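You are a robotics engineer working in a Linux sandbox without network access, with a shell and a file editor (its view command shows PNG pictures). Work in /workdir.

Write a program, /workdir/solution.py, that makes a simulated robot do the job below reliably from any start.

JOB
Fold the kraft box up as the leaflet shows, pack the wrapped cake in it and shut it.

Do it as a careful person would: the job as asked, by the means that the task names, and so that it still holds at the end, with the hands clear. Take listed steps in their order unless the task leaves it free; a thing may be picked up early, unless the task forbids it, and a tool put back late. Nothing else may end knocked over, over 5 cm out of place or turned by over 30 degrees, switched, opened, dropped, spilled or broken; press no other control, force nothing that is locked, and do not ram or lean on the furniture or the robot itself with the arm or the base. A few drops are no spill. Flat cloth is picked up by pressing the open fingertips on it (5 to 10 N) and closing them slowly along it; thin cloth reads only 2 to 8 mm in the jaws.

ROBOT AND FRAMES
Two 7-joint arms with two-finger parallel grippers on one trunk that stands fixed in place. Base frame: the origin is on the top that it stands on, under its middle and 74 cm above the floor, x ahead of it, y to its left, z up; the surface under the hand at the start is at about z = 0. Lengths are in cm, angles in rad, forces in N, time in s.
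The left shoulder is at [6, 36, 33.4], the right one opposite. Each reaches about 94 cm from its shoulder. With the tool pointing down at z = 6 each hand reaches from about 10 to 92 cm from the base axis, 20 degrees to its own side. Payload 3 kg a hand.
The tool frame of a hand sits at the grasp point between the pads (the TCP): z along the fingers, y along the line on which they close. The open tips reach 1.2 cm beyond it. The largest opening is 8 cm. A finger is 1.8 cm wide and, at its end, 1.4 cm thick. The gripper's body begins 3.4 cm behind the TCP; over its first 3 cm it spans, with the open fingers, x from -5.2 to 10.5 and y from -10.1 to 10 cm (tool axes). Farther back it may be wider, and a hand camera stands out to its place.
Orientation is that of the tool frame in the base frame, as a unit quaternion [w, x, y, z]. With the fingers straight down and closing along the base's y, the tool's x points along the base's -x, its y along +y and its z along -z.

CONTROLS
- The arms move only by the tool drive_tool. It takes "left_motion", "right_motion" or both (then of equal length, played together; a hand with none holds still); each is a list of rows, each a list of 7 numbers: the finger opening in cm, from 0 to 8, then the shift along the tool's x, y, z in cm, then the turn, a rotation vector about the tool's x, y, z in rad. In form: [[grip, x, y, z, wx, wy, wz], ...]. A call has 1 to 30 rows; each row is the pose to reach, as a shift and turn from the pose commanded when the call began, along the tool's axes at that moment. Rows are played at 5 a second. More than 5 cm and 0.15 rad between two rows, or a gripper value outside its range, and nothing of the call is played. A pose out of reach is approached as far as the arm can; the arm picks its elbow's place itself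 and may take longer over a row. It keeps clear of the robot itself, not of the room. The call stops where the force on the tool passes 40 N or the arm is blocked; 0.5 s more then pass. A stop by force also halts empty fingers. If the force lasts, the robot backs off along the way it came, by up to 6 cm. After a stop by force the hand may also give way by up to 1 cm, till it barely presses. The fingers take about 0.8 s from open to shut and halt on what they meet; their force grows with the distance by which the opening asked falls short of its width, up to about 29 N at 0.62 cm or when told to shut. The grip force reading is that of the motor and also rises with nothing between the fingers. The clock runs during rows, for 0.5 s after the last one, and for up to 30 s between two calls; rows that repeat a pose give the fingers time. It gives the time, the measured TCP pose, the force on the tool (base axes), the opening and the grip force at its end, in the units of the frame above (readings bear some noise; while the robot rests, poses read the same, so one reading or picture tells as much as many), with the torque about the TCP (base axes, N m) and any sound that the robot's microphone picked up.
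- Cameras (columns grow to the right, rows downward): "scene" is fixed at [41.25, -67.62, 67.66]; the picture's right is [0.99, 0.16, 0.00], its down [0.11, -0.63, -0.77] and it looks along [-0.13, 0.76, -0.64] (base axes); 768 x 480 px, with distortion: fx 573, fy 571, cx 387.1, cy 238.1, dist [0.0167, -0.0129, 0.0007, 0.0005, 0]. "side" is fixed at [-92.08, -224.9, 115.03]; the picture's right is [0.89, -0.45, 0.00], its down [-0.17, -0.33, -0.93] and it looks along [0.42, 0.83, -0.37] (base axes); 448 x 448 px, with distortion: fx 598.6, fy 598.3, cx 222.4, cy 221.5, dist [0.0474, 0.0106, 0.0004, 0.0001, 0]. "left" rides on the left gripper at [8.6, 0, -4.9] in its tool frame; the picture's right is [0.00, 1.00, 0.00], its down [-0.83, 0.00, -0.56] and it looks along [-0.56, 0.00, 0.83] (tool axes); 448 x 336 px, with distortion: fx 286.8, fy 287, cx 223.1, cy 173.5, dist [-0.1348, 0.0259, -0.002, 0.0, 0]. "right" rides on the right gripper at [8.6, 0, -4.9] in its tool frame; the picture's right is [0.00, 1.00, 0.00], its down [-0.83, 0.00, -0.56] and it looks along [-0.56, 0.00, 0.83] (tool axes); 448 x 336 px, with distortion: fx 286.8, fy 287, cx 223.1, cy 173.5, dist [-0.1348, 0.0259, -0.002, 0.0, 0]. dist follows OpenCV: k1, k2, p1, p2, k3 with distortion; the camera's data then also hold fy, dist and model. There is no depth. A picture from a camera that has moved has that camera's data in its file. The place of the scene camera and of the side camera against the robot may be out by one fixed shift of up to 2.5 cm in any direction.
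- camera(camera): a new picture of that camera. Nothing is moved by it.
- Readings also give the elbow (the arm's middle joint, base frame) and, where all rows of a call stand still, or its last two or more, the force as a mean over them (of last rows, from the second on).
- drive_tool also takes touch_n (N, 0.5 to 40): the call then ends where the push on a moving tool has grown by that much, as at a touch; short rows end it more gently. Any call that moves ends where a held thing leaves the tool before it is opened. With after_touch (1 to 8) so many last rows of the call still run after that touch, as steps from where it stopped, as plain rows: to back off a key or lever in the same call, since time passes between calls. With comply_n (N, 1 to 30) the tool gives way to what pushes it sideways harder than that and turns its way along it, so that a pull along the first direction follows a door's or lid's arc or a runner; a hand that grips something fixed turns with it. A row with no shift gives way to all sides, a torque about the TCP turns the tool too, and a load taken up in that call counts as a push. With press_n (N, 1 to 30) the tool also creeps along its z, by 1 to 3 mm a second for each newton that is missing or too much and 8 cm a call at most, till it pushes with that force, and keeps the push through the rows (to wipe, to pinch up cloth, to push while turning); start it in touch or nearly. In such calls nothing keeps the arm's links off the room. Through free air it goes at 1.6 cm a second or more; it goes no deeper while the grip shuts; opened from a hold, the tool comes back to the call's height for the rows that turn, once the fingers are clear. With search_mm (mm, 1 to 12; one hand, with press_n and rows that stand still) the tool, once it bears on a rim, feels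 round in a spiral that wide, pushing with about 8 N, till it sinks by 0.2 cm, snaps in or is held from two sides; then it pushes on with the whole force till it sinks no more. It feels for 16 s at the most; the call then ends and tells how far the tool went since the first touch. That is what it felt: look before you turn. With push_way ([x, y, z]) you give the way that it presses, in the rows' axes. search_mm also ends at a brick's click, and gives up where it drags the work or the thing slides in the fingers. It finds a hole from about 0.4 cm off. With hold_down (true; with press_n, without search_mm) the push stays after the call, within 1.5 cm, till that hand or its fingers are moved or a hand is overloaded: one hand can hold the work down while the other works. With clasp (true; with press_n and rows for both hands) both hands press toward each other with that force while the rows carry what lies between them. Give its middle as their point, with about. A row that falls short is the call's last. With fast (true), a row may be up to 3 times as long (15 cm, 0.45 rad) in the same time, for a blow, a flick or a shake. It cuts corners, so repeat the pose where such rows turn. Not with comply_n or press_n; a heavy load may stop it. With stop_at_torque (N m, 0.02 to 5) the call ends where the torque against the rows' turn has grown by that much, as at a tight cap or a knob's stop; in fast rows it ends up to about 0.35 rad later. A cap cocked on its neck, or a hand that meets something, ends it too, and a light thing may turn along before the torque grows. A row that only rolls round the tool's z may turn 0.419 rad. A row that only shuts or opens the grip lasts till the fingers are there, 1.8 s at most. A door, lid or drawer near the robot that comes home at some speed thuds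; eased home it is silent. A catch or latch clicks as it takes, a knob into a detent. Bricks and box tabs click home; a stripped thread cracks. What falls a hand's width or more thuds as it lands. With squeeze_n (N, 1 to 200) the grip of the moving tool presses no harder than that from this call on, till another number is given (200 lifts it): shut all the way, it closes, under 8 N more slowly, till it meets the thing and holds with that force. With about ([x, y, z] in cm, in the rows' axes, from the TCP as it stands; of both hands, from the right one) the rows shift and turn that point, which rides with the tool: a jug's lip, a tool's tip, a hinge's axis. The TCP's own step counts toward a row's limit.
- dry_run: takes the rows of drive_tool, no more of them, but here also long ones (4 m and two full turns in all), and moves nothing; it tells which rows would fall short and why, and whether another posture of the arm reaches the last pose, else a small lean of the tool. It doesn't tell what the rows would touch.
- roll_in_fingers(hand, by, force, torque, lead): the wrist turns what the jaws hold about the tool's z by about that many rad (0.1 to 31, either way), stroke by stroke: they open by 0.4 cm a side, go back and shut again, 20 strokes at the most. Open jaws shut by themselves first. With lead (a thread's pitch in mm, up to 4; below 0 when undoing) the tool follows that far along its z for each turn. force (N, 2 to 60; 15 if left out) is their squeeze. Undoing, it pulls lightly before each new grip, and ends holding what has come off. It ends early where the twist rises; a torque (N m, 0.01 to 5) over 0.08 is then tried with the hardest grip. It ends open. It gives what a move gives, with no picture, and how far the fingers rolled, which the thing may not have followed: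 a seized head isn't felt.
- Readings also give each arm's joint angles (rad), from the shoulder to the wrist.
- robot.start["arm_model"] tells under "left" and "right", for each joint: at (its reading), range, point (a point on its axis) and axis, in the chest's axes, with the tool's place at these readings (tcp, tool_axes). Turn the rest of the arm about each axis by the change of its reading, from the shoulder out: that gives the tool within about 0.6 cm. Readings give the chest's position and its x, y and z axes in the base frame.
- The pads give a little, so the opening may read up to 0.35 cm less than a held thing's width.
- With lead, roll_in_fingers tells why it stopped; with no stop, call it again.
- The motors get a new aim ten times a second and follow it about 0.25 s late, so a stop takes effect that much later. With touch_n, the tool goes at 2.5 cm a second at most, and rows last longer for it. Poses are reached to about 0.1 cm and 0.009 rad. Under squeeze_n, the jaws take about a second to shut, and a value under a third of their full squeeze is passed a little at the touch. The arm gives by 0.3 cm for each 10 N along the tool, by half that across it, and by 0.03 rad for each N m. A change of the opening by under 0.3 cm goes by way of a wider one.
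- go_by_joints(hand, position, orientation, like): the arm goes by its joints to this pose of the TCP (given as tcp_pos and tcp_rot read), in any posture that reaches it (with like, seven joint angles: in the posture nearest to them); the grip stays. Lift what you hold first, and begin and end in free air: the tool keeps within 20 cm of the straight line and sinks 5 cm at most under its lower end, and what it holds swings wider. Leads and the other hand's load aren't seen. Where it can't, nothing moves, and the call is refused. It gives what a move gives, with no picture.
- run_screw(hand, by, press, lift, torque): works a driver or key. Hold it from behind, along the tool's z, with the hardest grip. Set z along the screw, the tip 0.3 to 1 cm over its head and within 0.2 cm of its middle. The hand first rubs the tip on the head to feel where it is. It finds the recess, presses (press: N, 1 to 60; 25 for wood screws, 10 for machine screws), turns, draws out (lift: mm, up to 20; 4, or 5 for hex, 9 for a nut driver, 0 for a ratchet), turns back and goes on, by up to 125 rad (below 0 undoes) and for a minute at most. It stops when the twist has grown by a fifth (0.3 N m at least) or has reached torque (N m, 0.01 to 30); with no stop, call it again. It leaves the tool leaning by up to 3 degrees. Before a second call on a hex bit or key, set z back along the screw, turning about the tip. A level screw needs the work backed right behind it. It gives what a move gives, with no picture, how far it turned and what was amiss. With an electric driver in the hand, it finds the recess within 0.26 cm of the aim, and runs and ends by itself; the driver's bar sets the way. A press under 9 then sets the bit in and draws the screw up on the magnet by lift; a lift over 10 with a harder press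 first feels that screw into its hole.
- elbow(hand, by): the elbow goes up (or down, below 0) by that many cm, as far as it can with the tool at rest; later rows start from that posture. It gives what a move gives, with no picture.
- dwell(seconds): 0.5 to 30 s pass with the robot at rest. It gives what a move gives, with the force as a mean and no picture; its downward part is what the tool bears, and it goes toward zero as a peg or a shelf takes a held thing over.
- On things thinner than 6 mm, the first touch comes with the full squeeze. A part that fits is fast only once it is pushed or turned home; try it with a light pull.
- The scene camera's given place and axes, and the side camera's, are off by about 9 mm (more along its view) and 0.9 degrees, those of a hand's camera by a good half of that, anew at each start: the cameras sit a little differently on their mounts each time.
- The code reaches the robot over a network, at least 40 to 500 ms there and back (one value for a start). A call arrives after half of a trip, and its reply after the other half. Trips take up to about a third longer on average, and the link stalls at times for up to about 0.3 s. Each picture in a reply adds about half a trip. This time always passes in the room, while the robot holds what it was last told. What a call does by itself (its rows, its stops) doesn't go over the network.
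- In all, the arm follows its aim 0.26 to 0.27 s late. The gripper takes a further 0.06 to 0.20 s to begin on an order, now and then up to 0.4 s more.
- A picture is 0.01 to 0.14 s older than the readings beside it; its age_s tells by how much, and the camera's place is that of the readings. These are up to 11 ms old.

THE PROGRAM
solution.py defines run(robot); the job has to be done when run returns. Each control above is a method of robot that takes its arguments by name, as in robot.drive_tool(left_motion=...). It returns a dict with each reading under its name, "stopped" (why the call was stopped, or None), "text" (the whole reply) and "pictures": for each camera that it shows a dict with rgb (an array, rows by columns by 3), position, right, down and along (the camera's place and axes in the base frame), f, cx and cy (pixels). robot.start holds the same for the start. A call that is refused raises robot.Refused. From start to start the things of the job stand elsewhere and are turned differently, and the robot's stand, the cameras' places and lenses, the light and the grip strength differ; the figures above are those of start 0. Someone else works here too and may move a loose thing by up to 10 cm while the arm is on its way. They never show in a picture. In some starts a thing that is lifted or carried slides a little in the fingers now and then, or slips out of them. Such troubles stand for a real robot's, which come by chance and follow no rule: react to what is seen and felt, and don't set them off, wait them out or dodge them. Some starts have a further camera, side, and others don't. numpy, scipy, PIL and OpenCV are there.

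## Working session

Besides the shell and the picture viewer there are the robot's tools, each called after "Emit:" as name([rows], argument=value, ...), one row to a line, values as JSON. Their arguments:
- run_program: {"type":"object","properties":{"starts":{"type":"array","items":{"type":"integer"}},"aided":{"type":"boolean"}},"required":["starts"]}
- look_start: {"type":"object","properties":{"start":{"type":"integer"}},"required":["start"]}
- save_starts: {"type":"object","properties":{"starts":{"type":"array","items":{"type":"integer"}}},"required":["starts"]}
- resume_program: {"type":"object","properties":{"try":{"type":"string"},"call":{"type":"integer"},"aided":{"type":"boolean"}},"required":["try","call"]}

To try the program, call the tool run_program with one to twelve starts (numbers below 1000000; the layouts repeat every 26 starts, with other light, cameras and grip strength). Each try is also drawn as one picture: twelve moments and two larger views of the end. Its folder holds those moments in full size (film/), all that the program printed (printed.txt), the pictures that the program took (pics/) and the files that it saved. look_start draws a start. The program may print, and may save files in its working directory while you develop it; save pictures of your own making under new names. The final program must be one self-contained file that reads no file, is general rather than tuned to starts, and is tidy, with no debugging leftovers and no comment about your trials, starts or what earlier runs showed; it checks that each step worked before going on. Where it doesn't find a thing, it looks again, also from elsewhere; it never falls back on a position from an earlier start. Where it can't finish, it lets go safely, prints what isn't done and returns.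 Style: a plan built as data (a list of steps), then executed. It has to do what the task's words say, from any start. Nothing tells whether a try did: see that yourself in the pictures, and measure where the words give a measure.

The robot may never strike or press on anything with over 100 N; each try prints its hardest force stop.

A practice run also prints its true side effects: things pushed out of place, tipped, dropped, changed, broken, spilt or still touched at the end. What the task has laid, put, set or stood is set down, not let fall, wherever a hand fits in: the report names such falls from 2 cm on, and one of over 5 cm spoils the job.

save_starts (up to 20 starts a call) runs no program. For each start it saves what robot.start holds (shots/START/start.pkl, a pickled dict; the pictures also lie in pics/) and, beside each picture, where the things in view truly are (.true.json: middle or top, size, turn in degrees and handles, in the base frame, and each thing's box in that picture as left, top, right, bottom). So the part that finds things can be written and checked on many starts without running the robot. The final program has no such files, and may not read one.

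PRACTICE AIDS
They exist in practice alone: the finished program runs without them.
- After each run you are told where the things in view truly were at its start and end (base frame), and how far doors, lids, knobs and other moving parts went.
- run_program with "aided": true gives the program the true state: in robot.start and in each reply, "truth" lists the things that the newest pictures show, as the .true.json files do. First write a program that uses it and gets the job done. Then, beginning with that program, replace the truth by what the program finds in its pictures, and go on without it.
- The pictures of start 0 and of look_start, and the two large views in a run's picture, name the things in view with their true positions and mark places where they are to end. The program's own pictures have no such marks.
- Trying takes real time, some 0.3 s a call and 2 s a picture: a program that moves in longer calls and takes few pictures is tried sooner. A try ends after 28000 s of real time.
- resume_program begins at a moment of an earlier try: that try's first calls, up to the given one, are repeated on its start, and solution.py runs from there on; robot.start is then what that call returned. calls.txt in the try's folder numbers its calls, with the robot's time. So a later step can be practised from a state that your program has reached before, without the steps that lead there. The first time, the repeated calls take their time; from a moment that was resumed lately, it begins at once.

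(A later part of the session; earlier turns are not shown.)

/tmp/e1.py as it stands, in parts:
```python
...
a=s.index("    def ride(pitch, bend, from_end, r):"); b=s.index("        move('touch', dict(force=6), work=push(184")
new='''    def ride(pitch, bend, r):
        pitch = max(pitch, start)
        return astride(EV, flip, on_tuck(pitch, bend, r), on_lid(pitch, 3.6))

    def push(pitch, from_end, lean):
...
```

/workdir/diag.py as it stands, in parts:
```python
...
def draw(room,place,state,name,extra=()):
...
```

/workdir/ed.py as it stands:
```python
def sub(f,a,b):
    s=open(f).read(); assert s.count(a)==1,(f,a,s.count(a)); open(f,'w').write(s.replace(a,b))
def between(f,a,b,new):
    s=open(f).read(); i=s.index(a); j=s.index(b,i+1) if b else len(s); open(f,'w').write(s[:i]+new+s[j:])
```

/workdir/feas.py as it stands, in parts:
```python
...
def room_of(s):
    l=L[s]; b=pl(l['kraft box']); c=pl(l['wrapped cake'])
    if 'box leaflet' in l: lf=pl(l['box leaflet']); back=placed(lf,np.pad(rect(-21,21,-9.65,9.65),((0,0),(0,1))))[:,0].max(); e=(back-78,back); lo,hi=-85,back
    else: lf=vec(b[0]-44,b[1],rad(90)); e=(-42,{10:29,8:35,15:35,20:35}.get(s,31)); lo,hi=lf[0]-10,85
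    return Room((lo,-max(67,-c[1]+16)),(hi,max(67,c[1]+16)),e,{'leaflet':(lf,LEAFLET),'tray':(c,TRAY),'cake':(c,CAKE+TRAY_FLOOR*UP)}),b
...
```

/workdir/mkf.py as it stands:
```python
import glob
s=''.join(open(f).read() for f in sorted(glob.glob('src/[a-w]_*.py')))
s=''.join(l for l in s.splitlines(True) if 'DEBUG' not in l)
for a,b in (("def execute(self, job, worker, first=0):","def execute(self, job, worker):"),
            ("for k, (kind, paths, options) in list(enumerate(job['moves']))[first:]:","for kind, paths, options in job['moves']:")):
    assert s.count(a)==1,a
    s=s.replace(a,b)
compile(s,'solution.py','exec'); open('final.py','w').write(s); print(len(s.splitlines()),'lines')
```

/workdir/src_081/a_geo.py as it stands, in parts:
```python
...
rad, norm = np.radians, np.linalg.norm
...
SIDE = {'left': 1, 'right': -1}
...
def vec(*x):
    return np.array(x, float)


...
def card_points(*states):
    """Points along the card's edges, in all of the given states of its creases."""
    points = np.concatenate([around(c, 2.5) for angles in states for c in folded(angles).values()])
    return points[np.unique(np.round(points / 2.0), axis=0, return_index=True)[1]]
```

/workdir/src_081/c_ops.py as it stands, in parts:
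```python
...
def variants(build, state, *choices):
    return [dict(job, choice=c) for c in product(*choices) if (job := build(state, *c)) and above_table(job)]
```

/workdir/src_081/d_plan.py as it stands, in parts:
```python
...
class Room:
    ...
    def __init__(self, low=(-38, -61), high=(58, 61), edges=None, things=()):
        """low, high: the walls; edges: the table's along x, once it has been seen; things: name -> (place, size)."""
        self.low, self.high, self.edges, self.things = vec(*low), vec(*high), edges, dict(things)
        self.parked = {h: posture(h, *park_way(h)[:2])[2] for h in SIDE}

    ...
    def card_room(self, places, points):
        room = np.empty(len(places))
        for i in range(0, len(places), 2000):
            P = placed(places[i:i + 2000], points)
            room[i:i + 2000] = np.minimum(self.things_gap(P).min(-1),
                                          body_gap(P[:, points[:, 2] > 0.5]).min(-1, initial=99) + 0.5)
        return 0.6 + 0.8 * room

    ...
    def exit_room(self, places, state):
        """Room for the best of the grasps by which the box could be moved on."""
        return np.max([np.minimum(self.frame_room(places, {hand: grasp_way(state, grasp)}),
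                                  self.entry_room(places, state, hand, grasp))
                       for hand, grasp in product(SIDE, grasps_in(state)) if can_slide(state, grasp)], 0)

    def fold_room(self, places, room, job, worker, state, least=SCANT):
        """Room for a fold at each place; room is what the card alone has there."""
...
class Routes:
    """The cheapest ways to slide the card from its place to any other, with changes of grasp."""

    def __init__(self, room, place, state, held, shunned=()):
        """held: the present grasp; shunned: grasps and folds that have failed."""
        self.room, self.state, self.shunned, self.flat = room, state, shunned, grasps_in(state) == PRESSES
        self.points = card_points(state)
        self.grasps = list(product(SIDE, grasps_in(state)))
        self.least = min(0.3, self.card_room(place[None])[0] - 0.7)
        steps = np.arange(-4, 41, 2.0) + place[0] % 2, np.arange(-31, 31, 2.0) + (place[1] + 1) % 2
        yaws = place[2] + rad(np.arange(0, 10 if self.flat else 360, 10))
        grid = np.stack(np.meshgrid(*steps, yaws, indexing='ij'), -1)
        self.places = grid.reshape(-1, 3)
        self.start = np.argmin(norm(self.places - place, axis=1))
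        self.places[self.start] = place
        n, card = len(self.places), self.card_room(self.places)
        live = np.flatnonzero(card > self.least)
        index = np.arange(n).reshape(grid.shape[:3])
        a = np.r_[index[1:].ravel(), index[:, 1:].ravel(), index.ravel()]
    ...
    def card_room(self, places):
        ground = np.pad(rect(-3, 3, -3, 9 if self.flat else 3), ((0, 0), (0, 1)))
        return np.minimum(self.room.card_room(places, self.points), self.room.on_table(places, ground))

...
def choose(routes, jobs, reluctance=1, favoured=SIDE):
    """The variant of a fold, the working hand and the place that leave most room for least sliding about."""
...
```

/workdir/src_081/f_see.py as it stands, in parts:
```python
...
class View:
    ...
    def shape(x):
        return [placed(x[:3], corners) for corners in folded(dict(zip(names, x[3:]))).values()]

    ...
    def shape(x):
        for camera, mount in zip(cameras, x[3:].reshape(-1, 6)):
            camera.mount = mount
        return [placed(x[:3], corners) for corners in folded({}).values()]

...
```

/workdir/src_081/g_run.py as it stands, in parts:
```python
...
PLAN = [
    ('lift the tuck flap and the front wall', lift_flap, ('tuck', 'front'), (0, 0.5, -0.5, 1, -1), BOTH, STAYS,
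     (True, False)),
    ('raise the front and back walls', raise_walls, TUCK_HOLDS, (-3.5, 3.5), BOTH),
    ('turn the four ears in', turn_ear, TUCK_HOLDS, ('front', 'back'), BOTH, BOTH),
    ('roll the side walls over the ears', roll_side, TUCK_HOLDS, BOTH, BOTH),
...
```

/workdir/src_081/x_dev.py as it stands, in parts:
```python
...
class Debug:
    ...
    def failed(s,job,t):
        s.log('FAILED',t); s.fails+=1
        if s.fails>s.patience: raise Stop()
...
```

```bash
cd /workdir && cat diag.py pl.py | head -60; cat lg.sh; ./lg.sh 062:50 1,30 | cut -c1-500; time timeout 400 python3 chain.py 7 24 2>&1 | cut -c1-260
```

```text
from feas import *
def why(room,place,job,worker,state):
    hands={'work':worker,'hold':OTHER[worker]}; P=place[None]; out={}
    def put(k,v): out[k]=min(out.get(k,99),round(float(v),1))
    pts=card_points(*job['states']); X=placed(P,pts)
    put('card/things',0.6+0.8*room.things_gap(X).min()); put('card/body',1+0.8*body_gap(X[:,pts[:,2]>0.5]).min(initial=99)); put('table',room.on_table(P,job['ground'])[0])
    for fr in key_frames(job['moves'],{'hold':grasp_way(state,job['grasp'])} if job['grasp'] else {}):
        S=dict(room.parked)
        for r,w in fr.items():
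            h=hands[r]; q,sp,s=posture(h,*posed(place,*w[:2])); S[h]=s
            m=np.minimum((q-LOWEST)*LEVER,(HIGHEST-q)*LEVER)
            put(r+(' q%d'%(m.argmin()+1) if m.min()<sp+1e-6 else ' swing'),sp)
            b=(body_gap(s,SIDE[h])-RADII)[:-2]; put(r+' body%d'%b.argmin(),b.min()); put(r+' things',(room.things_gap(s)-RADII).min())
        put('arms',arm_gap(S['left'],S['right'],RADII+SWAY))
    return {k:v for k,v in sorted(out.items(),key=lambda x:x[1]) if v<min(out.values())+1.2}
def draw(room,place,state,name,extra=()):
    im=np.full((700,900,3),255,np.uint8); px=lambda P:np.c_[450-5*np.atleast_2d(P)[:,1],420-5*np.atleast_2d(P)[:,0]].astype(np.int32)
    for s in (1,-1): cv2.circle(im,tuple(map(int,px(vec(6,36*s))[0])),46,(0,0,0))
    cv2.circle(im,(450,420),27,(0,0,0))
    for e in room.edges: cv2.line(im,(0,420-5*e),(900,420-5*e),(150,150,150))
    for pl_,sz,c in ((room.tray,TRAY,(0,150,0)),(room.leaflet,LEAFLET,(200,0,0))):
        cv2.polylines(im,[px(placed(pl_,np.pad(rect(-sz[0]/2,sz[0]/2,-sz[1]/2,sz[1]/2),((0,0),(0,1)))))],True,c)
    for p,c in ((place,(0,100,200)),*extra):
        for k in folded(state).values(): cv2.polylines(im,[px(placed(p,k))],True,c)
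    return im
if __name__=='__main__':
  ims=[]
  for s in map(int,sys.argv[1:]):
    room,place=room_of(s); state={'front':59,'tuck':63}
    G=np.stack(np.meshgrid(np.arange(-4,41,2.),np.arange(-31,31,2.),rad(np.arange(0,360,10)),indexing='ij'),-1).reshape(-1,3)
    jobs=variants(raise_walls,state,*PLAN[2][1:]); card=room.card_room(G,card_points(*jobs[0]['states'])); res=[]
    for job,w in product(jobs,SIDE):
        sp=room.fold_room(G,card,job,w,-1,state); i=sp.argmax(); res.append((sp[i],G[i],job,w))
    res.sort(key=lambda r:-r[0]); print('==',s)
    for sp,p,job,w in res[:4]: print('  %.1f'%sp,(p*[1,1,57.3]).round(),w,job['choice'],why(room,p,job,w,state))
    ims.append(draw(room,place,state,s,[(res[0][1],(0,0,255))])[100:600,100:800])
  while len(ims)%2: ims.append(0*ims[0])
  cv2.imwrite('pics/diag.png',np.vstack([np.hstack(ims[i:i+2]) for i in range(0,len(ims),2)]))
"""vectorised arm model"""
def unit(v): return v/np.maximum(np.linalg.norm(v,axis=-1,keepdims=True),1e-9)
def dot(a,b): return (a*b).sum(-1,keepdims=True)
HAND=A([(0,0,0,1.6),(0,0,-2.6,2.4)]+[(0,y,z,3.) for y in(-7.4,-3.7,0,3.7,7.4) for z in(-6.2,-9)]+[(-3.6,0,-6.6,2.4),(5,0,-8,1.9),(7.4,0,-7.3,1.9),(9.7,0,-6.6,2.1)]+[(0,0,z,4.6) for z in(-14,-18,-22,-25)])
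RADII=np.r_[HAND[:,3],4.8,5.2,5,5,5,6.5,6.5,6.5,7,6.5,6.5]
def arm(h,p,R):
    """elbow-up posture for tool poses: joints, spare room to joint limits (cm-like), sphere centres"""
    s=SIDE[h]; S=A([6,36.*s,33.4]); z=R[...,2]; F=p-20.7*z; up=A([0,0,1.])
    f=unit((F-S)*[1,1,0])-up; a,b=np.hypot(31.6,8.25),np.hypot(38.4,8.25); ta,tb=np.arctan2(8.25,31.6),np.arctan2(8.25,38.4)
    e=unit(f-dot(f,z)*z)
    for k in range(14):
        W=F-8.8*e; d=W-S; o=unit(d*[1,1,0]); D=np.clip(np.linalg.norm(d,axis=-1,keepdims=True),8,71.9)
        q2=np.arctan2(dot(d,o),d[...,2:])-np.arccos((a*a+D*D-b*b)/(2*a*D))-ta
        q4=np.pi+ta+tb-np.arccos((a*a+b*b-D*D)/(2*a*b)); f=o*np.sin(q2+q4)+up*np.cos(q2+q4)
        new=unit(f-dot(f,z)*z); err=np.linalg.norm(new-e,axis=-1); e=unit(e+1.5*new)
    y4=np.cross(up,o); x4=np.cross(y4,f); y6=np.cross(e,z); x=R[...,0]
    q7=-s*np.arctan2(dot(x,y6),-dot(x,e))
    q=np.concatenate([-s*np.arctan2(o[...,1:2],o[...,:1]),q2,0*q2,q4,-s*np.arctan2(-dot(y6,x4),dot(y6,y4)),np.arccos(np.clip(dot(f,z),-1,1)),(q7+0.785+np.pi)%(2*np.pi)-np.pi-0.785],-1)
    spare=np.minimum.reduce([D[...,0]-21.8,69-D[...,0],15*(q[...,5]-0.15),10*(2.8-q[...,5]),10*(2.65-abs(q[...,6]+0.785)),10*(2.3-abs(q[...,4])),10*(2.6-abs(q[...,0])),10*(1.6-abs(q[...,1])),5-200*err])
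    E=S+a*(o*np.sin(q2+ta)+up*np.cos(q2+ta)); K=W-22*f
    rest=[(F+W)/2,W,W-8*y6,W-7.5*y6-6*f,W-7*y6-12*f,K,K+(E-K)/3,K+(E-K)*2/3,E,(2*E+S)/3,(E+2*S)/3]
    return q,spare,np.concatenate([p[...,None,:]+HAND[:,:3]@np.swapaxes(R,-1,-2),np.stack(rest,-2)],-2)
#!/bin/bash
# lg.sh run:start range
sed -n "$2p" runs/${1/:/_start}/log.txt | grep -v "   travel " | sed 's/np.float64//g; s/np.int64//g; s/  */ /g; s/\([0-9]\)\.\([] ]\)/\1\2/g; s/ t=[0-9]*//; s/ t0 / /; s/hand out of reach, approached as far as the arm can//' | python3 -c "
import sys,re
last={}
for l in sys.stdin:
    l=l.rstrip()
    if '|' in l and ' q3 ' in l:
        a,b=l.split('|',1); bx=b[b.index('box'):] if 'box' in b else b[b.index('q3'):]
        d=dict(re.findall(r'(\w+)=(-?\d+)',b)); ch=' '.join(k+'='+v for k,v in d.items() if abs(int(v)-int(last.get(k,0)))>2)
        for k,v in d.items():
            if abs(int(v)-int(last.get(k,0)))>2: last[k]=v
        l=a+'| '+ch+' '+(bx if '$3' else re.sub(' ?q3.*','',bx))
    print(l[:230])
"
 jump refused it found no way there; nothing moved
 jump refused it found no way there; nothing moved
 map_room leaflet 0.52 tray 0.42
 jump refused it found no way there; nothing moved
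 calib 0.95 [-0.04 -0.06 -0.36]
 map_room leaflet 0.58 tray 0.55
room [ -85 -102] [ 58 105] [-20 58] {'leaflet': [46.6, 12.8, -86.3], 'tray': [1.5, -17.1, 11.8], 'cake': [1.5, -17.1, 11.8], 0: [4.0, -55.5, 0.0]}
CK 54 lift_flap
== right ('tuck', 4, -1, 50, -1, 25) spare -0.4 []
== 24 [ 2.2 19.7] -118.0
lift_flap NONE 48 
      -0.9 [  -4.   16. -118.] right ('tuck', 1, 1, (-30, 40, -1, 3.5), False) {'hold q4': -0.9, 'hold body10': -0.7}
      -1.0 [  -2.   14. -118.] right ('tuck', -0.5, -1, (0, 25, -1, 0), False) {'arms': -4.6} least 0.3 card 3.9
lift_flap NONE 683 
      -1.0 [ -4.  18. -98.] left ('front', 1, -1, (30, 40, -1, 0), False) {'arms': -2.0, 'work q1': -1.0}
      -1.3 [ 12.  18. -18.] left ('front', 1, -1, (-30, 10, -1, 0), False) {'arms': -9.0} least 0.3 card 4.6
raise_walls left  [  32.  -22. -158.] spare 0.5 ((0, 0, 1), 3.5, 1) [('rt', 37)] {'hold things': 0.5, 'card/things': 0.6}
turn_ear   left  [  30.  -30. -168.] spare 1.9 ((0, 0, 1), 'front', -1, -1) [('rt', 7)] 
turn_ear   left  [  32.  -30. -148.] spare 0.9 ((0, 0, 1), 'back', -1, 1) [('rt', 5)] {'work things': 0.9, 'arms': 0.9}
turn_ear   left  [  34.  -20. -178.] spare 0.7 ((0, 0, 1), 'front', 1, -1) [('rt', 10)] {'card/things': 0.7}
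turn_ear   left  [ 32. -14. 162.] spare 0.8 ((-1, 25, -1), 'back', 1, 1) [('rt', 3), ('rt', 7)] {'work body12': 0.8, 'card/things': 1.3, 'work body2': 1.6}
roll_side  right [ 14.  -2. -28.] spare 1.0 ((1, 25, -1), 1, 1) [('rt', 3), ('lf', 14), ('rf', 25), ('lf', 16), ('rf', 5), ('lt', 1)] {'card/body': 1.0, 'card/things': 1.4, 'work things': 1.8, 'arms': 1.9}
roll_side NONE 2284 
      1.9 [ 20. -20. 262.] left ((1, 25, 1), -1, -1) {'work q6': 1.9, 'card/body': 2.0, 'work q1': 2.9, 'work swing': 2.9}
      1.9 [ 20. -20. 262.] left ((1, 25, -1), -1, -1) {'work q6': 1.9, 'card/body': 2.0, 'work q1': 2.9, 'work swing': 2.9} least 0.2 card 0.9
lower_cake left  [ 18.  -2. -28.] spare 2.1 (1,) [('lf', 4)] 
fold_wing  right [26.  2. 52.] spare -0.2 ((-1, 25, -1), 1, -1) [('lf', 18), ('lt', 1)] {'work things': -0.1, 'work body24': 0.2, 'hold q4': 0.5, 'card/body': 0.9}
fold_wing  left  [ 22.   6. 142.] spare 0.8 ((1, 25, -1), -1, -1) [('lt', 1), ('rf', 21), ('rt', 1)] {'hold body14': 0.8, 'work things': 1.4, 'arms': 1.6, 'hold q4': 1.8}
shut_lid   right [  26.   -2. -158.] spare 1.9 (1,) [('rt', 1), ('rf', 14)] 
takes 13 cpu 97
real	1m38.589s
user	1m35.633s
sys	0m2.175s
```

```bash
cd /workdir && cat feas.py | head -20; sed -n 106,175p src/c_ops.py; cat > q87.py <<'EOF'
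from diag import *
room,place=room_of(24); state={}
G=np.stack(np.meshgrid(np.arange(-8,41,2.),np.arange(-31,31,2.),rad(np.arange(-178,180,10)),indexing='ij'),-1).reshape(-1,3)
c0=room.card_room(G,card_points({})); G=G[c0>0.3]; print(len(G))
_,b,*ch=PLAN[0]
jobs=variants(b,state,*ch); res=[]; cards={}
for job,w in product(jobs,SIDE):
    k=repr(job['states'])
    if k not in cards: cards[k]=np.minimum(room.card_room(G,card_points(*job['states'])),room.exit_room(G,job['after'])-1)
    sp=room.fold_room(G,cards[k],job,w,state,0.5)
    for i in np.argsort(-sp)[:3]:
        if sp[i]>0.5: res.append((sp[i],G[i],job,w))
res.sort(key=lambda r:-r[0]); print(len(jobs),len(res))
seen=set()
for sp,p,job,w in res:
    k=(job['choice'][0],round(p[2],2))
    if k not in seen: seen.add(k); print('  %.1f'%sp,(p*[1,1,57.3]).round(),w,job['choice'])
EOF
time timeout 500 python3 q87.py
```

```text
import sys,time,pickle
exec(''.join(open(f'src/{f}.py').read() for f in('a_geo','b_arm','c_ops','d_plan')))
s=open('src/g_run.py').read(); exec(s[s.index('TUCK_HOLDS ='):])
L=pickle.load(open('lay.pkl','rb'))
def pl(t): return vec(t[0][0],t[0][1],rad(t[2]))
def room_of(s):
    l=L[s]; b=pl(l['kraft box']); c=pl(l['wrapped cake'])
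    if 'box leaflet' in l: lf=pl(l['box leaflet']); back=placed(lf,np.pad(rect(-21,21,-9.65,9.65),((0,0),(0,1))))[:,0].max(); e=(back-78,back); lo,hi=-85,back
    else: lf=vec(b[0]-44,b[1],rad(90)); e=(-42,{10:29,8:35,15:35,20:35}.get(s,31)); lo,hi=lf[0]-10,85
    return Room((lo,-max(67,-c[1]+16)),(hi,max(67,c[1]+16)),e,{'leaflet':(lf,LEAFLET),'tray':(c,TRAY),'cake':(c,CAKE+TRAY_FLOOR*UP)}),b
if __name__=='__main__':
  N=int(sys.argv[1])
  for s in map(int,sys.argv[2:]):
    room,place=room_of(s); state={}; held=None; print('==',s,place[:2],np.degrees(place[2]).round())
    for b,*ch in PLAN[:N]:
        t=time.time(); r=Routes(room,place,state,held); t1=time.time(); jobs=variants(b,state,*ch); name=b.__name__
        try: job,w,legs,place,spare=choose(r,jobs)
        except Failed: print(name,'NONE',np.isfinite(r.cost[0]).sum()); job=jobs[0]; state={**state,**job['after']}; held=None; continue
        print('%-10s %-5s %s spare %.1f'%(name,w,np.r_[place[:2],np.degrees(wrap(place[2]))].round(),spare),job['choice'],[(g[0][0]+str(g[1][0])[0],*g[1][1:],len(p)) for g,p in legs],'%.0f+%.0fs'%(t1-t,time.time()-t1),flush=True)
        state={**state,**job['after']}; held=(OTHER[w],job['grasp']) if job['grasp'] else None
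def rolled(way, side, angle, pivot):
    """A waypoint that rides on the box as its one side is lifted about a line pivot cm toward the other."""
    R, at = turn(-side * rad(angle) * EV), -side * pivot * EU
    return at + R @ (way[0] - at), R @ way[1], way[2]


def nose_on(angles, name, along, flip):
    """Gives the waypoints that put the side of the shut fingers behind a flap, r cm from its crease."""
    parent, crease, way, _ = PANELS[name]
    Rp, tp = hinged(angles)[parent]

    def nose(angle, r, lean=22, lift=0.0):
        R = tool(-sin(lean) * way - cos(lean) * UP, flip * way)
        corner = (r * cos(angle) + 0.1 * sin(angle)) * way + (r * sin(angle) - 0.1 * cos(angle) + lift) * UP
        return Rp @ (crease + along + corner - R @ vec(-flip * FINGER_X, 0, TIP)) + tp, Rp @ R, 0

    return nose


def jaws_at(way, flip, point, across, lean, opening):
    """Jaws that close and lean along way; point lies on the line of their tips, across cm beyond its middle."""
    z, y = -sin(lean) * way - cos(lean) * UP, cos(lean) * way - sin(lean) * UP
    return point - TIP * z - across * y, tool(z, flip * np.cross(way, UP)), opening


def astride(way, flip, near, far):
    """Jaws that have one fingertip on each of two points."""
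    lean = np.degrees(np.arctan2(near[2] - far[2], (far - near) @ way))
    return jaws_at(way, flip, (near + far) / 2, 0, lean, norm(far - near))


def leave(nose, angle):
    back = [nose(a, 4.5) for a in np.linspace(angle - 20, angle / 2 - 15, 4)]
    return move('go', work=[*back, nose(angle / 2 - 5, 11, 10)])


def lift_flap(state, name, share, flip, how, overhang):
    """Hold the blank down and push a flap upright with the side of the fingers. They get under its edge
    where it juts out over the table or is raised already; else they first draw it up by pushing on it."""
    _, crease, way, _ = PANELS[name]
    edge, goal, along = (WALL, 105, 6 * share) if name == 'front' else (TUCK, 112, 4.4 * share)
    hold_turn, hold_lean, hold_flip, off = how
    off *= -way[1]
    if 'back' in state or state.get(name, 0) > 35 or abs(along + off) > 6.1:
        return None
    nose, away = nose_on({}, name, along * EU, flip), yawed(rad(hold_turn)) @ -way
    R = tool(-sin(hold_lean) * away - cos(hold_lean) * UP, hold_flip * away)
    stay = crease + (along + off) * EU - 11.2 * way + CARD * UP - R @ vec(hold_flip * FINGER_X, 0, TIP), R, 4
    ground, void = [*FOOTING, crease + 3 * way, crease - 12 * way], []
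    stroke = [(9, edge - 0.6, 22), (40, edge - 1.66, 22), (50, edge - 2, 22), (100, 3.8, 22)]
    if overhang:
        ground = [*rect(-6, 6, 2, 6), stay[0] + 3 * way]
        void = [crease + (edge - 2.7) * way + (along + 1.5 * s) * EU for s in BOTH]
        stroke = [(9, edge - 0.6, 36), (40, edge - 0.95, 32), (60, edge - 1.9, 25), (100, 3.8, 22)]
        under = [nose(-15, edge + 2, 40), nose(-13, edge - 0.4, 40), nose(-6, edge - 0.6, 38), nose(2, edge - 0.6, 34)]
        start = [move('enter', work=nose(0, edge + 2.5, 40, 6)), move('feel', dict(force=10), work=under)]
    elif state.get(name, 0) > 10:
        start = [move('enter', work=nose(0, edge + 1.5, lift=10)), move('go', work=nose(9, edge + 1.2))]
    else:
        start = [
            move('enter', work=nose(0, edge + 0.9, 0, 7)),
            move('settle', work=[nose(0, edge + 0.8, 0, lift) for lift in (0.7, 0.25, 0.05)]),
            move('catch', dict(force=12.5), work=nose(0, edge - 0.65, 0, 0.05)),
            move('go', work=[nose(a, edge - 0.65, 0, 0.05) for a in np.linspace(7, 42, 6)]),
            move('go', work=[nose(0, edge + 1.5, 10, 5), nose(9, edge + 1.2)])]
    angles, *shape = zip(*stroke)
    over = [nose(a, *(np.interp(a, angles, values) for values in shape)) for a in np.linspace(9, goal, goal // 7)]
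    moves = [move('enter', hold=shifted(stay, 7 * UP)), move('press', dict(force=27), hold=stay), *start,
             move('go', work=over), pause(4), leave(nose, goal), move('go', hold=shifted(stay, 8 * UP))]
    states = [{**state, name: a} for a in (0, 45, 90, goal)]
3550
696 178
  1.9 [  32.  -27. -158.] left ('front', 0, 1, (0, 25, 1, 0), False)
  1.6 [  32.  -29. -168.] left ('front', 0, 1, (0, 40, -1, 0), False)
  1.3 [  32.  -27. -148.] left ('front', 0, 1, (0, 25, 1, 0), False)
  1.0 [  10.   21. -158.] right ('tuck', -0.5, 1, (-30, 40, -1, 3.5), False)
  1.0 [   6.   15. -138.] right ('tuck', -0.5, 1, (30, 40, -1, 0), False)
  0.9 [ 34. -27.  32.] right ('front', 0, 1, (0, 25, 1, 0), False)
  0.8 [  34.  -31. -178.] left ('front', -0.5, 1, (-55, 25, -1, 0), False)
  0.6 [  14.    9. -148.] right ('tuck', -0.5, 1, (30, 40, -1, -3.5), False)
real	0m18.156s
user	0m17.904s
sys	0m0.348s
```

```bash
cd /workdir && cat > /tmp/e300.py <<'EOF'
from ed import sub
f='src/d_plan.py'
sub(f,'''    def __init__(self, room, place, state, held, shunned=()):
        """held: the present grasp; shunned: grasps and folds that have failed."""''','''    def __init__(self, room, place, state, held, shunned=(), cramped=False):
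        """held: the present grasp; shunned: grasps and folds that have failed; cramped: turn even the flat blank."""''')
sub(f,"10 if self.flat else 360","10 if self.flat and not cramped else 360")
EOF
PYTHONPATH=. python3 /tmp/e300.py; sed 's/Routes(room,place,state,held)/Routes(room,place,state,held,(),True)/' chain.py > chain2.py; time timeout 500 python3 chain2.py 2 24 2>&1 | cut -c1-260
```

```text
== 24 [ 2.2 19.7] -118.0
lift_flap  right [  10.   22. -138.] spare 1.1 ('tuck', 1, 1, (30, 40, -1, 0), False) [('r0', 8)] {'hold body11': 1.1, 'hold swing': 1.3, 'card/things': 1.4, 'work things': 1.6, 'hold q4': 1.9, 'work swing': 2.2}
lift_flap NONE 683 
      -1.0 [ -4.  18. -98.] left ('front', 1, -1, (30, 40, -1, 0), False) {'arms': -2.0, 'work q1': -1.0}
      -1.3 [ 12.  18. -18.] left ('front', 1, -1, (-30, 10, -1, 0), False) {'arms': -9.0} least 0.3 card 1.4
raise_walls left  [  34.  -20. -178.] spare 0.7 ((-1, 25, -1), 3.5, 1) [('lt', 7), ('rt', 33)] {'card/things': 0.7, 'hold things': 1.0}
takes 3 cpu 48
real	0m48.692s
user	0m47.722s
sys	0m1.041s
```

```bash
cd /workdir && grep -n -E "^(TRAY|LEAFLET|CAKE)|TRAY, LEAFLET|TRAY_FLOOR =" src/*.py | head; grep -n "def block_gap" -A10 src/*.py | cut -d- -f3-; cat > q88.py <<'EOF'
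from diag import *
room,_=room_of(24); place=vec(10.2,21.7,rad(-138)); state={'tuck':63}
xs,ys,ws=np.arange(-8,41,1.),np.arange(-35,35,1.),np.arange(-178,180,5)
G=np.stack(np.meshgrid(xs,ys,rad(ws),indexing='ij'),-1); F=G.reshape(-1,3)
idx=lambda x,y,w:(abs(xs-x).argmin(),abs(ys-y).argmin(),abs(ws-w).argmin())
ims=[]
for st in ({},state):
  c=room.card_room(F,card_points(st)).reshape(G.shape[:3])
  for least in (0.3,0,-0.1,-0.2,-0.3,-0.5,-1):
    lab,_=ndimage.label(np.tile(c>least,(1,1,3))); a=idx(10,22,-138); b=idx(32,-27,-158); n=len(ws)
    print(st,least,lab[a[0],a[1],a[2]+n],[lab[b[0],b[1],b[2]+k*n] for k in range(3)])
room.tray=room.things['tray'][0]; room.leaflet=room.things['leaflet'][0]; room.edges=tuple(map(int,room.edges))
st={'tuck':63,'front':59}
r=Routes(room,place,st,None); _,b,*ch=PLAN[1]; job,w,legs,spare=choose(r,variants(b,st,*ch)); P=np.concatenate([p for g,p in legs])
for p in P[np.linspace(0,len(P)-1,8).astype(int)]:
    im=draw(room,p,st,0)[100:560,150:750].copy(); cv2.putText(im,str((p*[1,1,57.3]).round())+' %.1f'%r.card_room(p[None])[0],(5,20),0,.6,(0,0,0)); ims.append(cv2.resize(im,None,fx=.6,fy=.6,interpolation=cv2.INTER_AREA))
cv2.imwrite('/tmp/r24.png',np.vstack([np.hstack(ims[:4]),np.hstack(ims[4:])]))
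EOF
time timeout 500 python3 q88.py
```

```text
src/a_geo.py:123:TRAY, CAKE, LEAFLET = vec(13, 19, 1.2), vec(5.6, 12.5, 4.6), vec(42, 19.3, 26.5)
src/a_geo.py:124:CAKE_GRIP, TRAY_FLOOR = 4.15, 0.4
src/f_see.py:220:TRAY_PATTERN = pattern(ring(5.6, 8.6, 0.9), ring(8, 11, 0), -1.5, -1, 1)
src/f_see.py:221:CAKE_PATTERN = pattern([(u, v, 4.8) for u in (-1.8, 0, 1.8) for v in (-5.3, -3.3, 3.3, 5.3)],
src/f_see.py:223:LEAFLET_PATTERN = pattern(
src/b_arm.py:127:def block_gap(P, place, size, sloped=False):
    """Distance of points to a block on the table; a sloped one leans back along its y."""
    X = (P - place * [1, 1, 0]) @ yawed(place[2])
    u, v, w = abs(X[..., 0]) - size[0] / 2, abs(X[..., 1]) - size[1] / 2, X[..., 2] - size[2]
    d = np.sqrt(np.maximum(u, 0) ** 2 + np.maximum(v, 0) ** 2 + np.maximum(w, 0) ** 2)
    d = d + np.minimum(np.maximum(np.maximum(u, v), w), 0)
    return np.maximum(d, 0.46 * X[..., 2] - 0.89 * (X[..., 1] + size[1] / 2)) if sloped else d
{} 0.3 1 [np.int32(5), np.int32(6), np.int32(7)]
{} 0 1 [np.int32(5), np.int32(6), np.int32(7)]
{} -0.1 1 [np.int32(2), np.int32(3), np.int32(4)]
{} -0.2 1 [np.int32(2), np.int32(3), np.int32(4)]
{} -0.3 29 [np.int32(100), np.int32(101), np.int32(102)]
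{} -0.5 38 [np.int32(188), np.int32(189), np.int32(190)]
{} -1 8 [np.int32(1), np.int32(1), np.int32(1)]
{'tuck': 63} 0.3 4 [np.int32(11), np.int32(12), np.int32(13)]
{'tuck': 63} 0 1 [np.int32(8), np.int32(9), np.int32(10)]
{'tuck': 63} -0.1 1 [np.int32(8), np.int32(9), np.int32(10)]
{'tuck': 63} -0.2 1 [np.int32(5), np.int32(6), np.int32(7)]
{'tuck': 63} -0.3 29 [np.int32(89), np.int32(90), np.int32(91)]
{'tuck': 63} -0.5 35 [np.int32(173), np.int32(174), np.int32(175)]
{'tuck': 63} -1 1 [np.int32(1), np.int32(1), np.int32(1)]
real	0m12.463s
user	0m9.934s
sys	0m2.716s
```

View /tmp/r24.png

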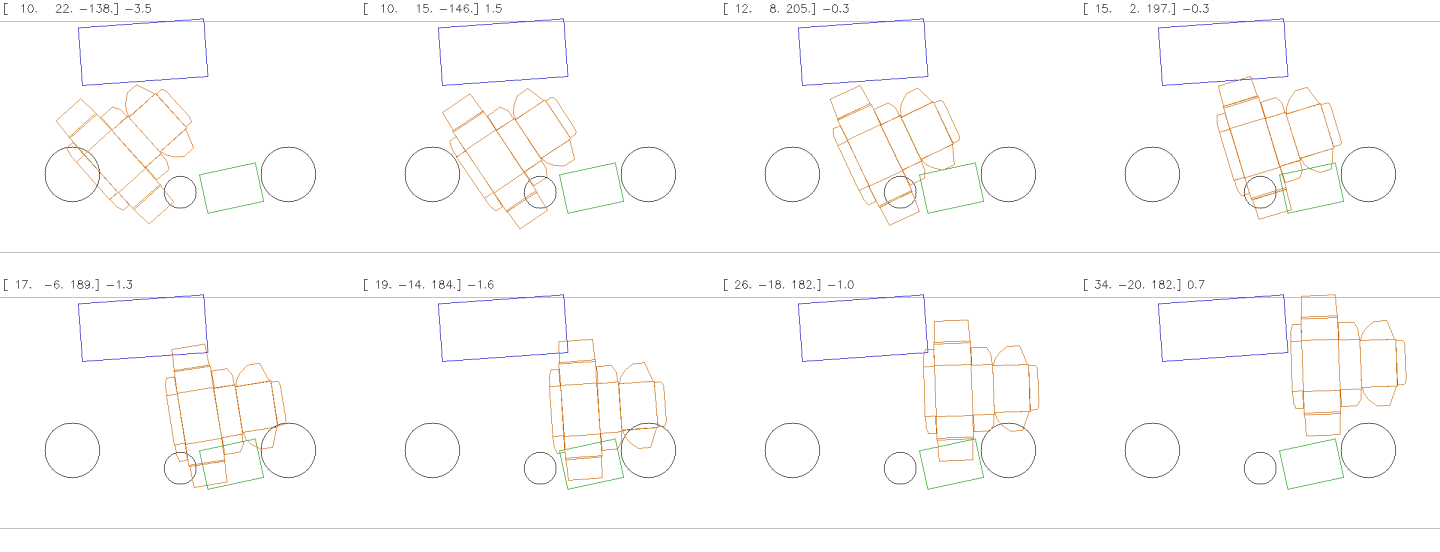

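```bash
cd /workdir && cp src_081/d_plan.py src/d_plan.py && python3 mkf.py && cmp final.py solution.py && cmp solution.py runs/081_start243/solution.py && echo identical; for s in 233 234 235 236 237 238 239 240 241 242 243; do echo -n "$s: "; grep -i -o -E "thud|left the tool|slip[a-z]*|blocked|refused|crack[a-z]*" runs/081_start$s/calls.txt | sort | uniq -c | tr '\n' ' '; echo; done; sed -n '300,304p' runs/081_start234/calls.txt | cut -c1-200; cat runs/081_start2{3[3-9],4?}/calls.txt | sed -E 's/[-0-9.]+/N/g' | cut -c1-110 | sort | uniq -c | sort -rn | head -20
```

```text
2159 lines
identical
233: 
234: 
235: 
236: 
237: 
238: 
239: 
240: 
241: 
242: 
243: 
300 690.0 s go_by_joints
301 691.7 s go_by_joints
302 693.2 s go_by_joints
303 696.4 s go_by_joints
304 696.6 s camera
   3325 N N s drive_tool
   2219 N N s go_by_joints
    956 N N s camera
    154 N N s dwell
```

```bash
cd /workdir && for s in 233 234 235 236 237 238 239 240 241 242 243; do echo "$s dwell $(grep -c dwell runs/081_start$s/calls.txt) : $(grep dwell runs/081_start$s/calls.txt | awk '{printf "%d ",$2}')"; done; grep -n "pause(\|'dwell'" solution.py | cut -c1-140
```

```text
233 dwell 14 : 233 362 437 450 504 563 654 713 813 938 1175 1309 1427 1445 
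234 dwell 14 : 221 366 441 453 516 570 632 724 805 940 1172 1293 1410 1428 
235 dwell 14 : 209 347 427 439 486 545 604 686 740 858 1070 1191 1310 1328 
236 dwell 14 : 196 310 384 396 452 517 627 732 782 894 1121 1235 1338 1358 
237 dwell 14 : 181 329 398 410 457 509 556 633 709 826 1089 1199 1301 1319 
238 dwell 14 : 217 373 451 464 524 584 671 733 821 949 1196 1319 1422 1440 
239 dwell 14 : 244 360 430 442 497 556 654 710 792 895 1107 1211 1333 1350 
240 dwell 14 : 235 369 449 461 518 579 665 722 812 927 1135 1261 1375 1392 
241 dwell 14 : 217 333 411 423 481 551 646 775 834 964 1181 1313 1422 1440 
242 dwell 14 : 212 356 445 458 499 557 616 716 784 906 1077 1197 1296 1313 
243 dwell 14 : 151 269 338 349 398 452 536 611 660 734 927 1043 1105 1122 
335:def pause(seconds):
483:             move('go', work=over), pause(4), leave(nose, goal), move('go', hold=shifted(stay, 8 * UP))]
509:        pause(3.5),
513:        pause(5),
541:        pause(5),
582:        pause(2),
607:    return [move('park', work=[]), there, pause(4), back]
617:             pause(4), leave(nose, 160)]
678:        pause(3),
683:        pause(8),
2037:            self.rig.call('dwell', seconds=seconds)
2101:            self.rig.call('dwell', seconds=1)
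```

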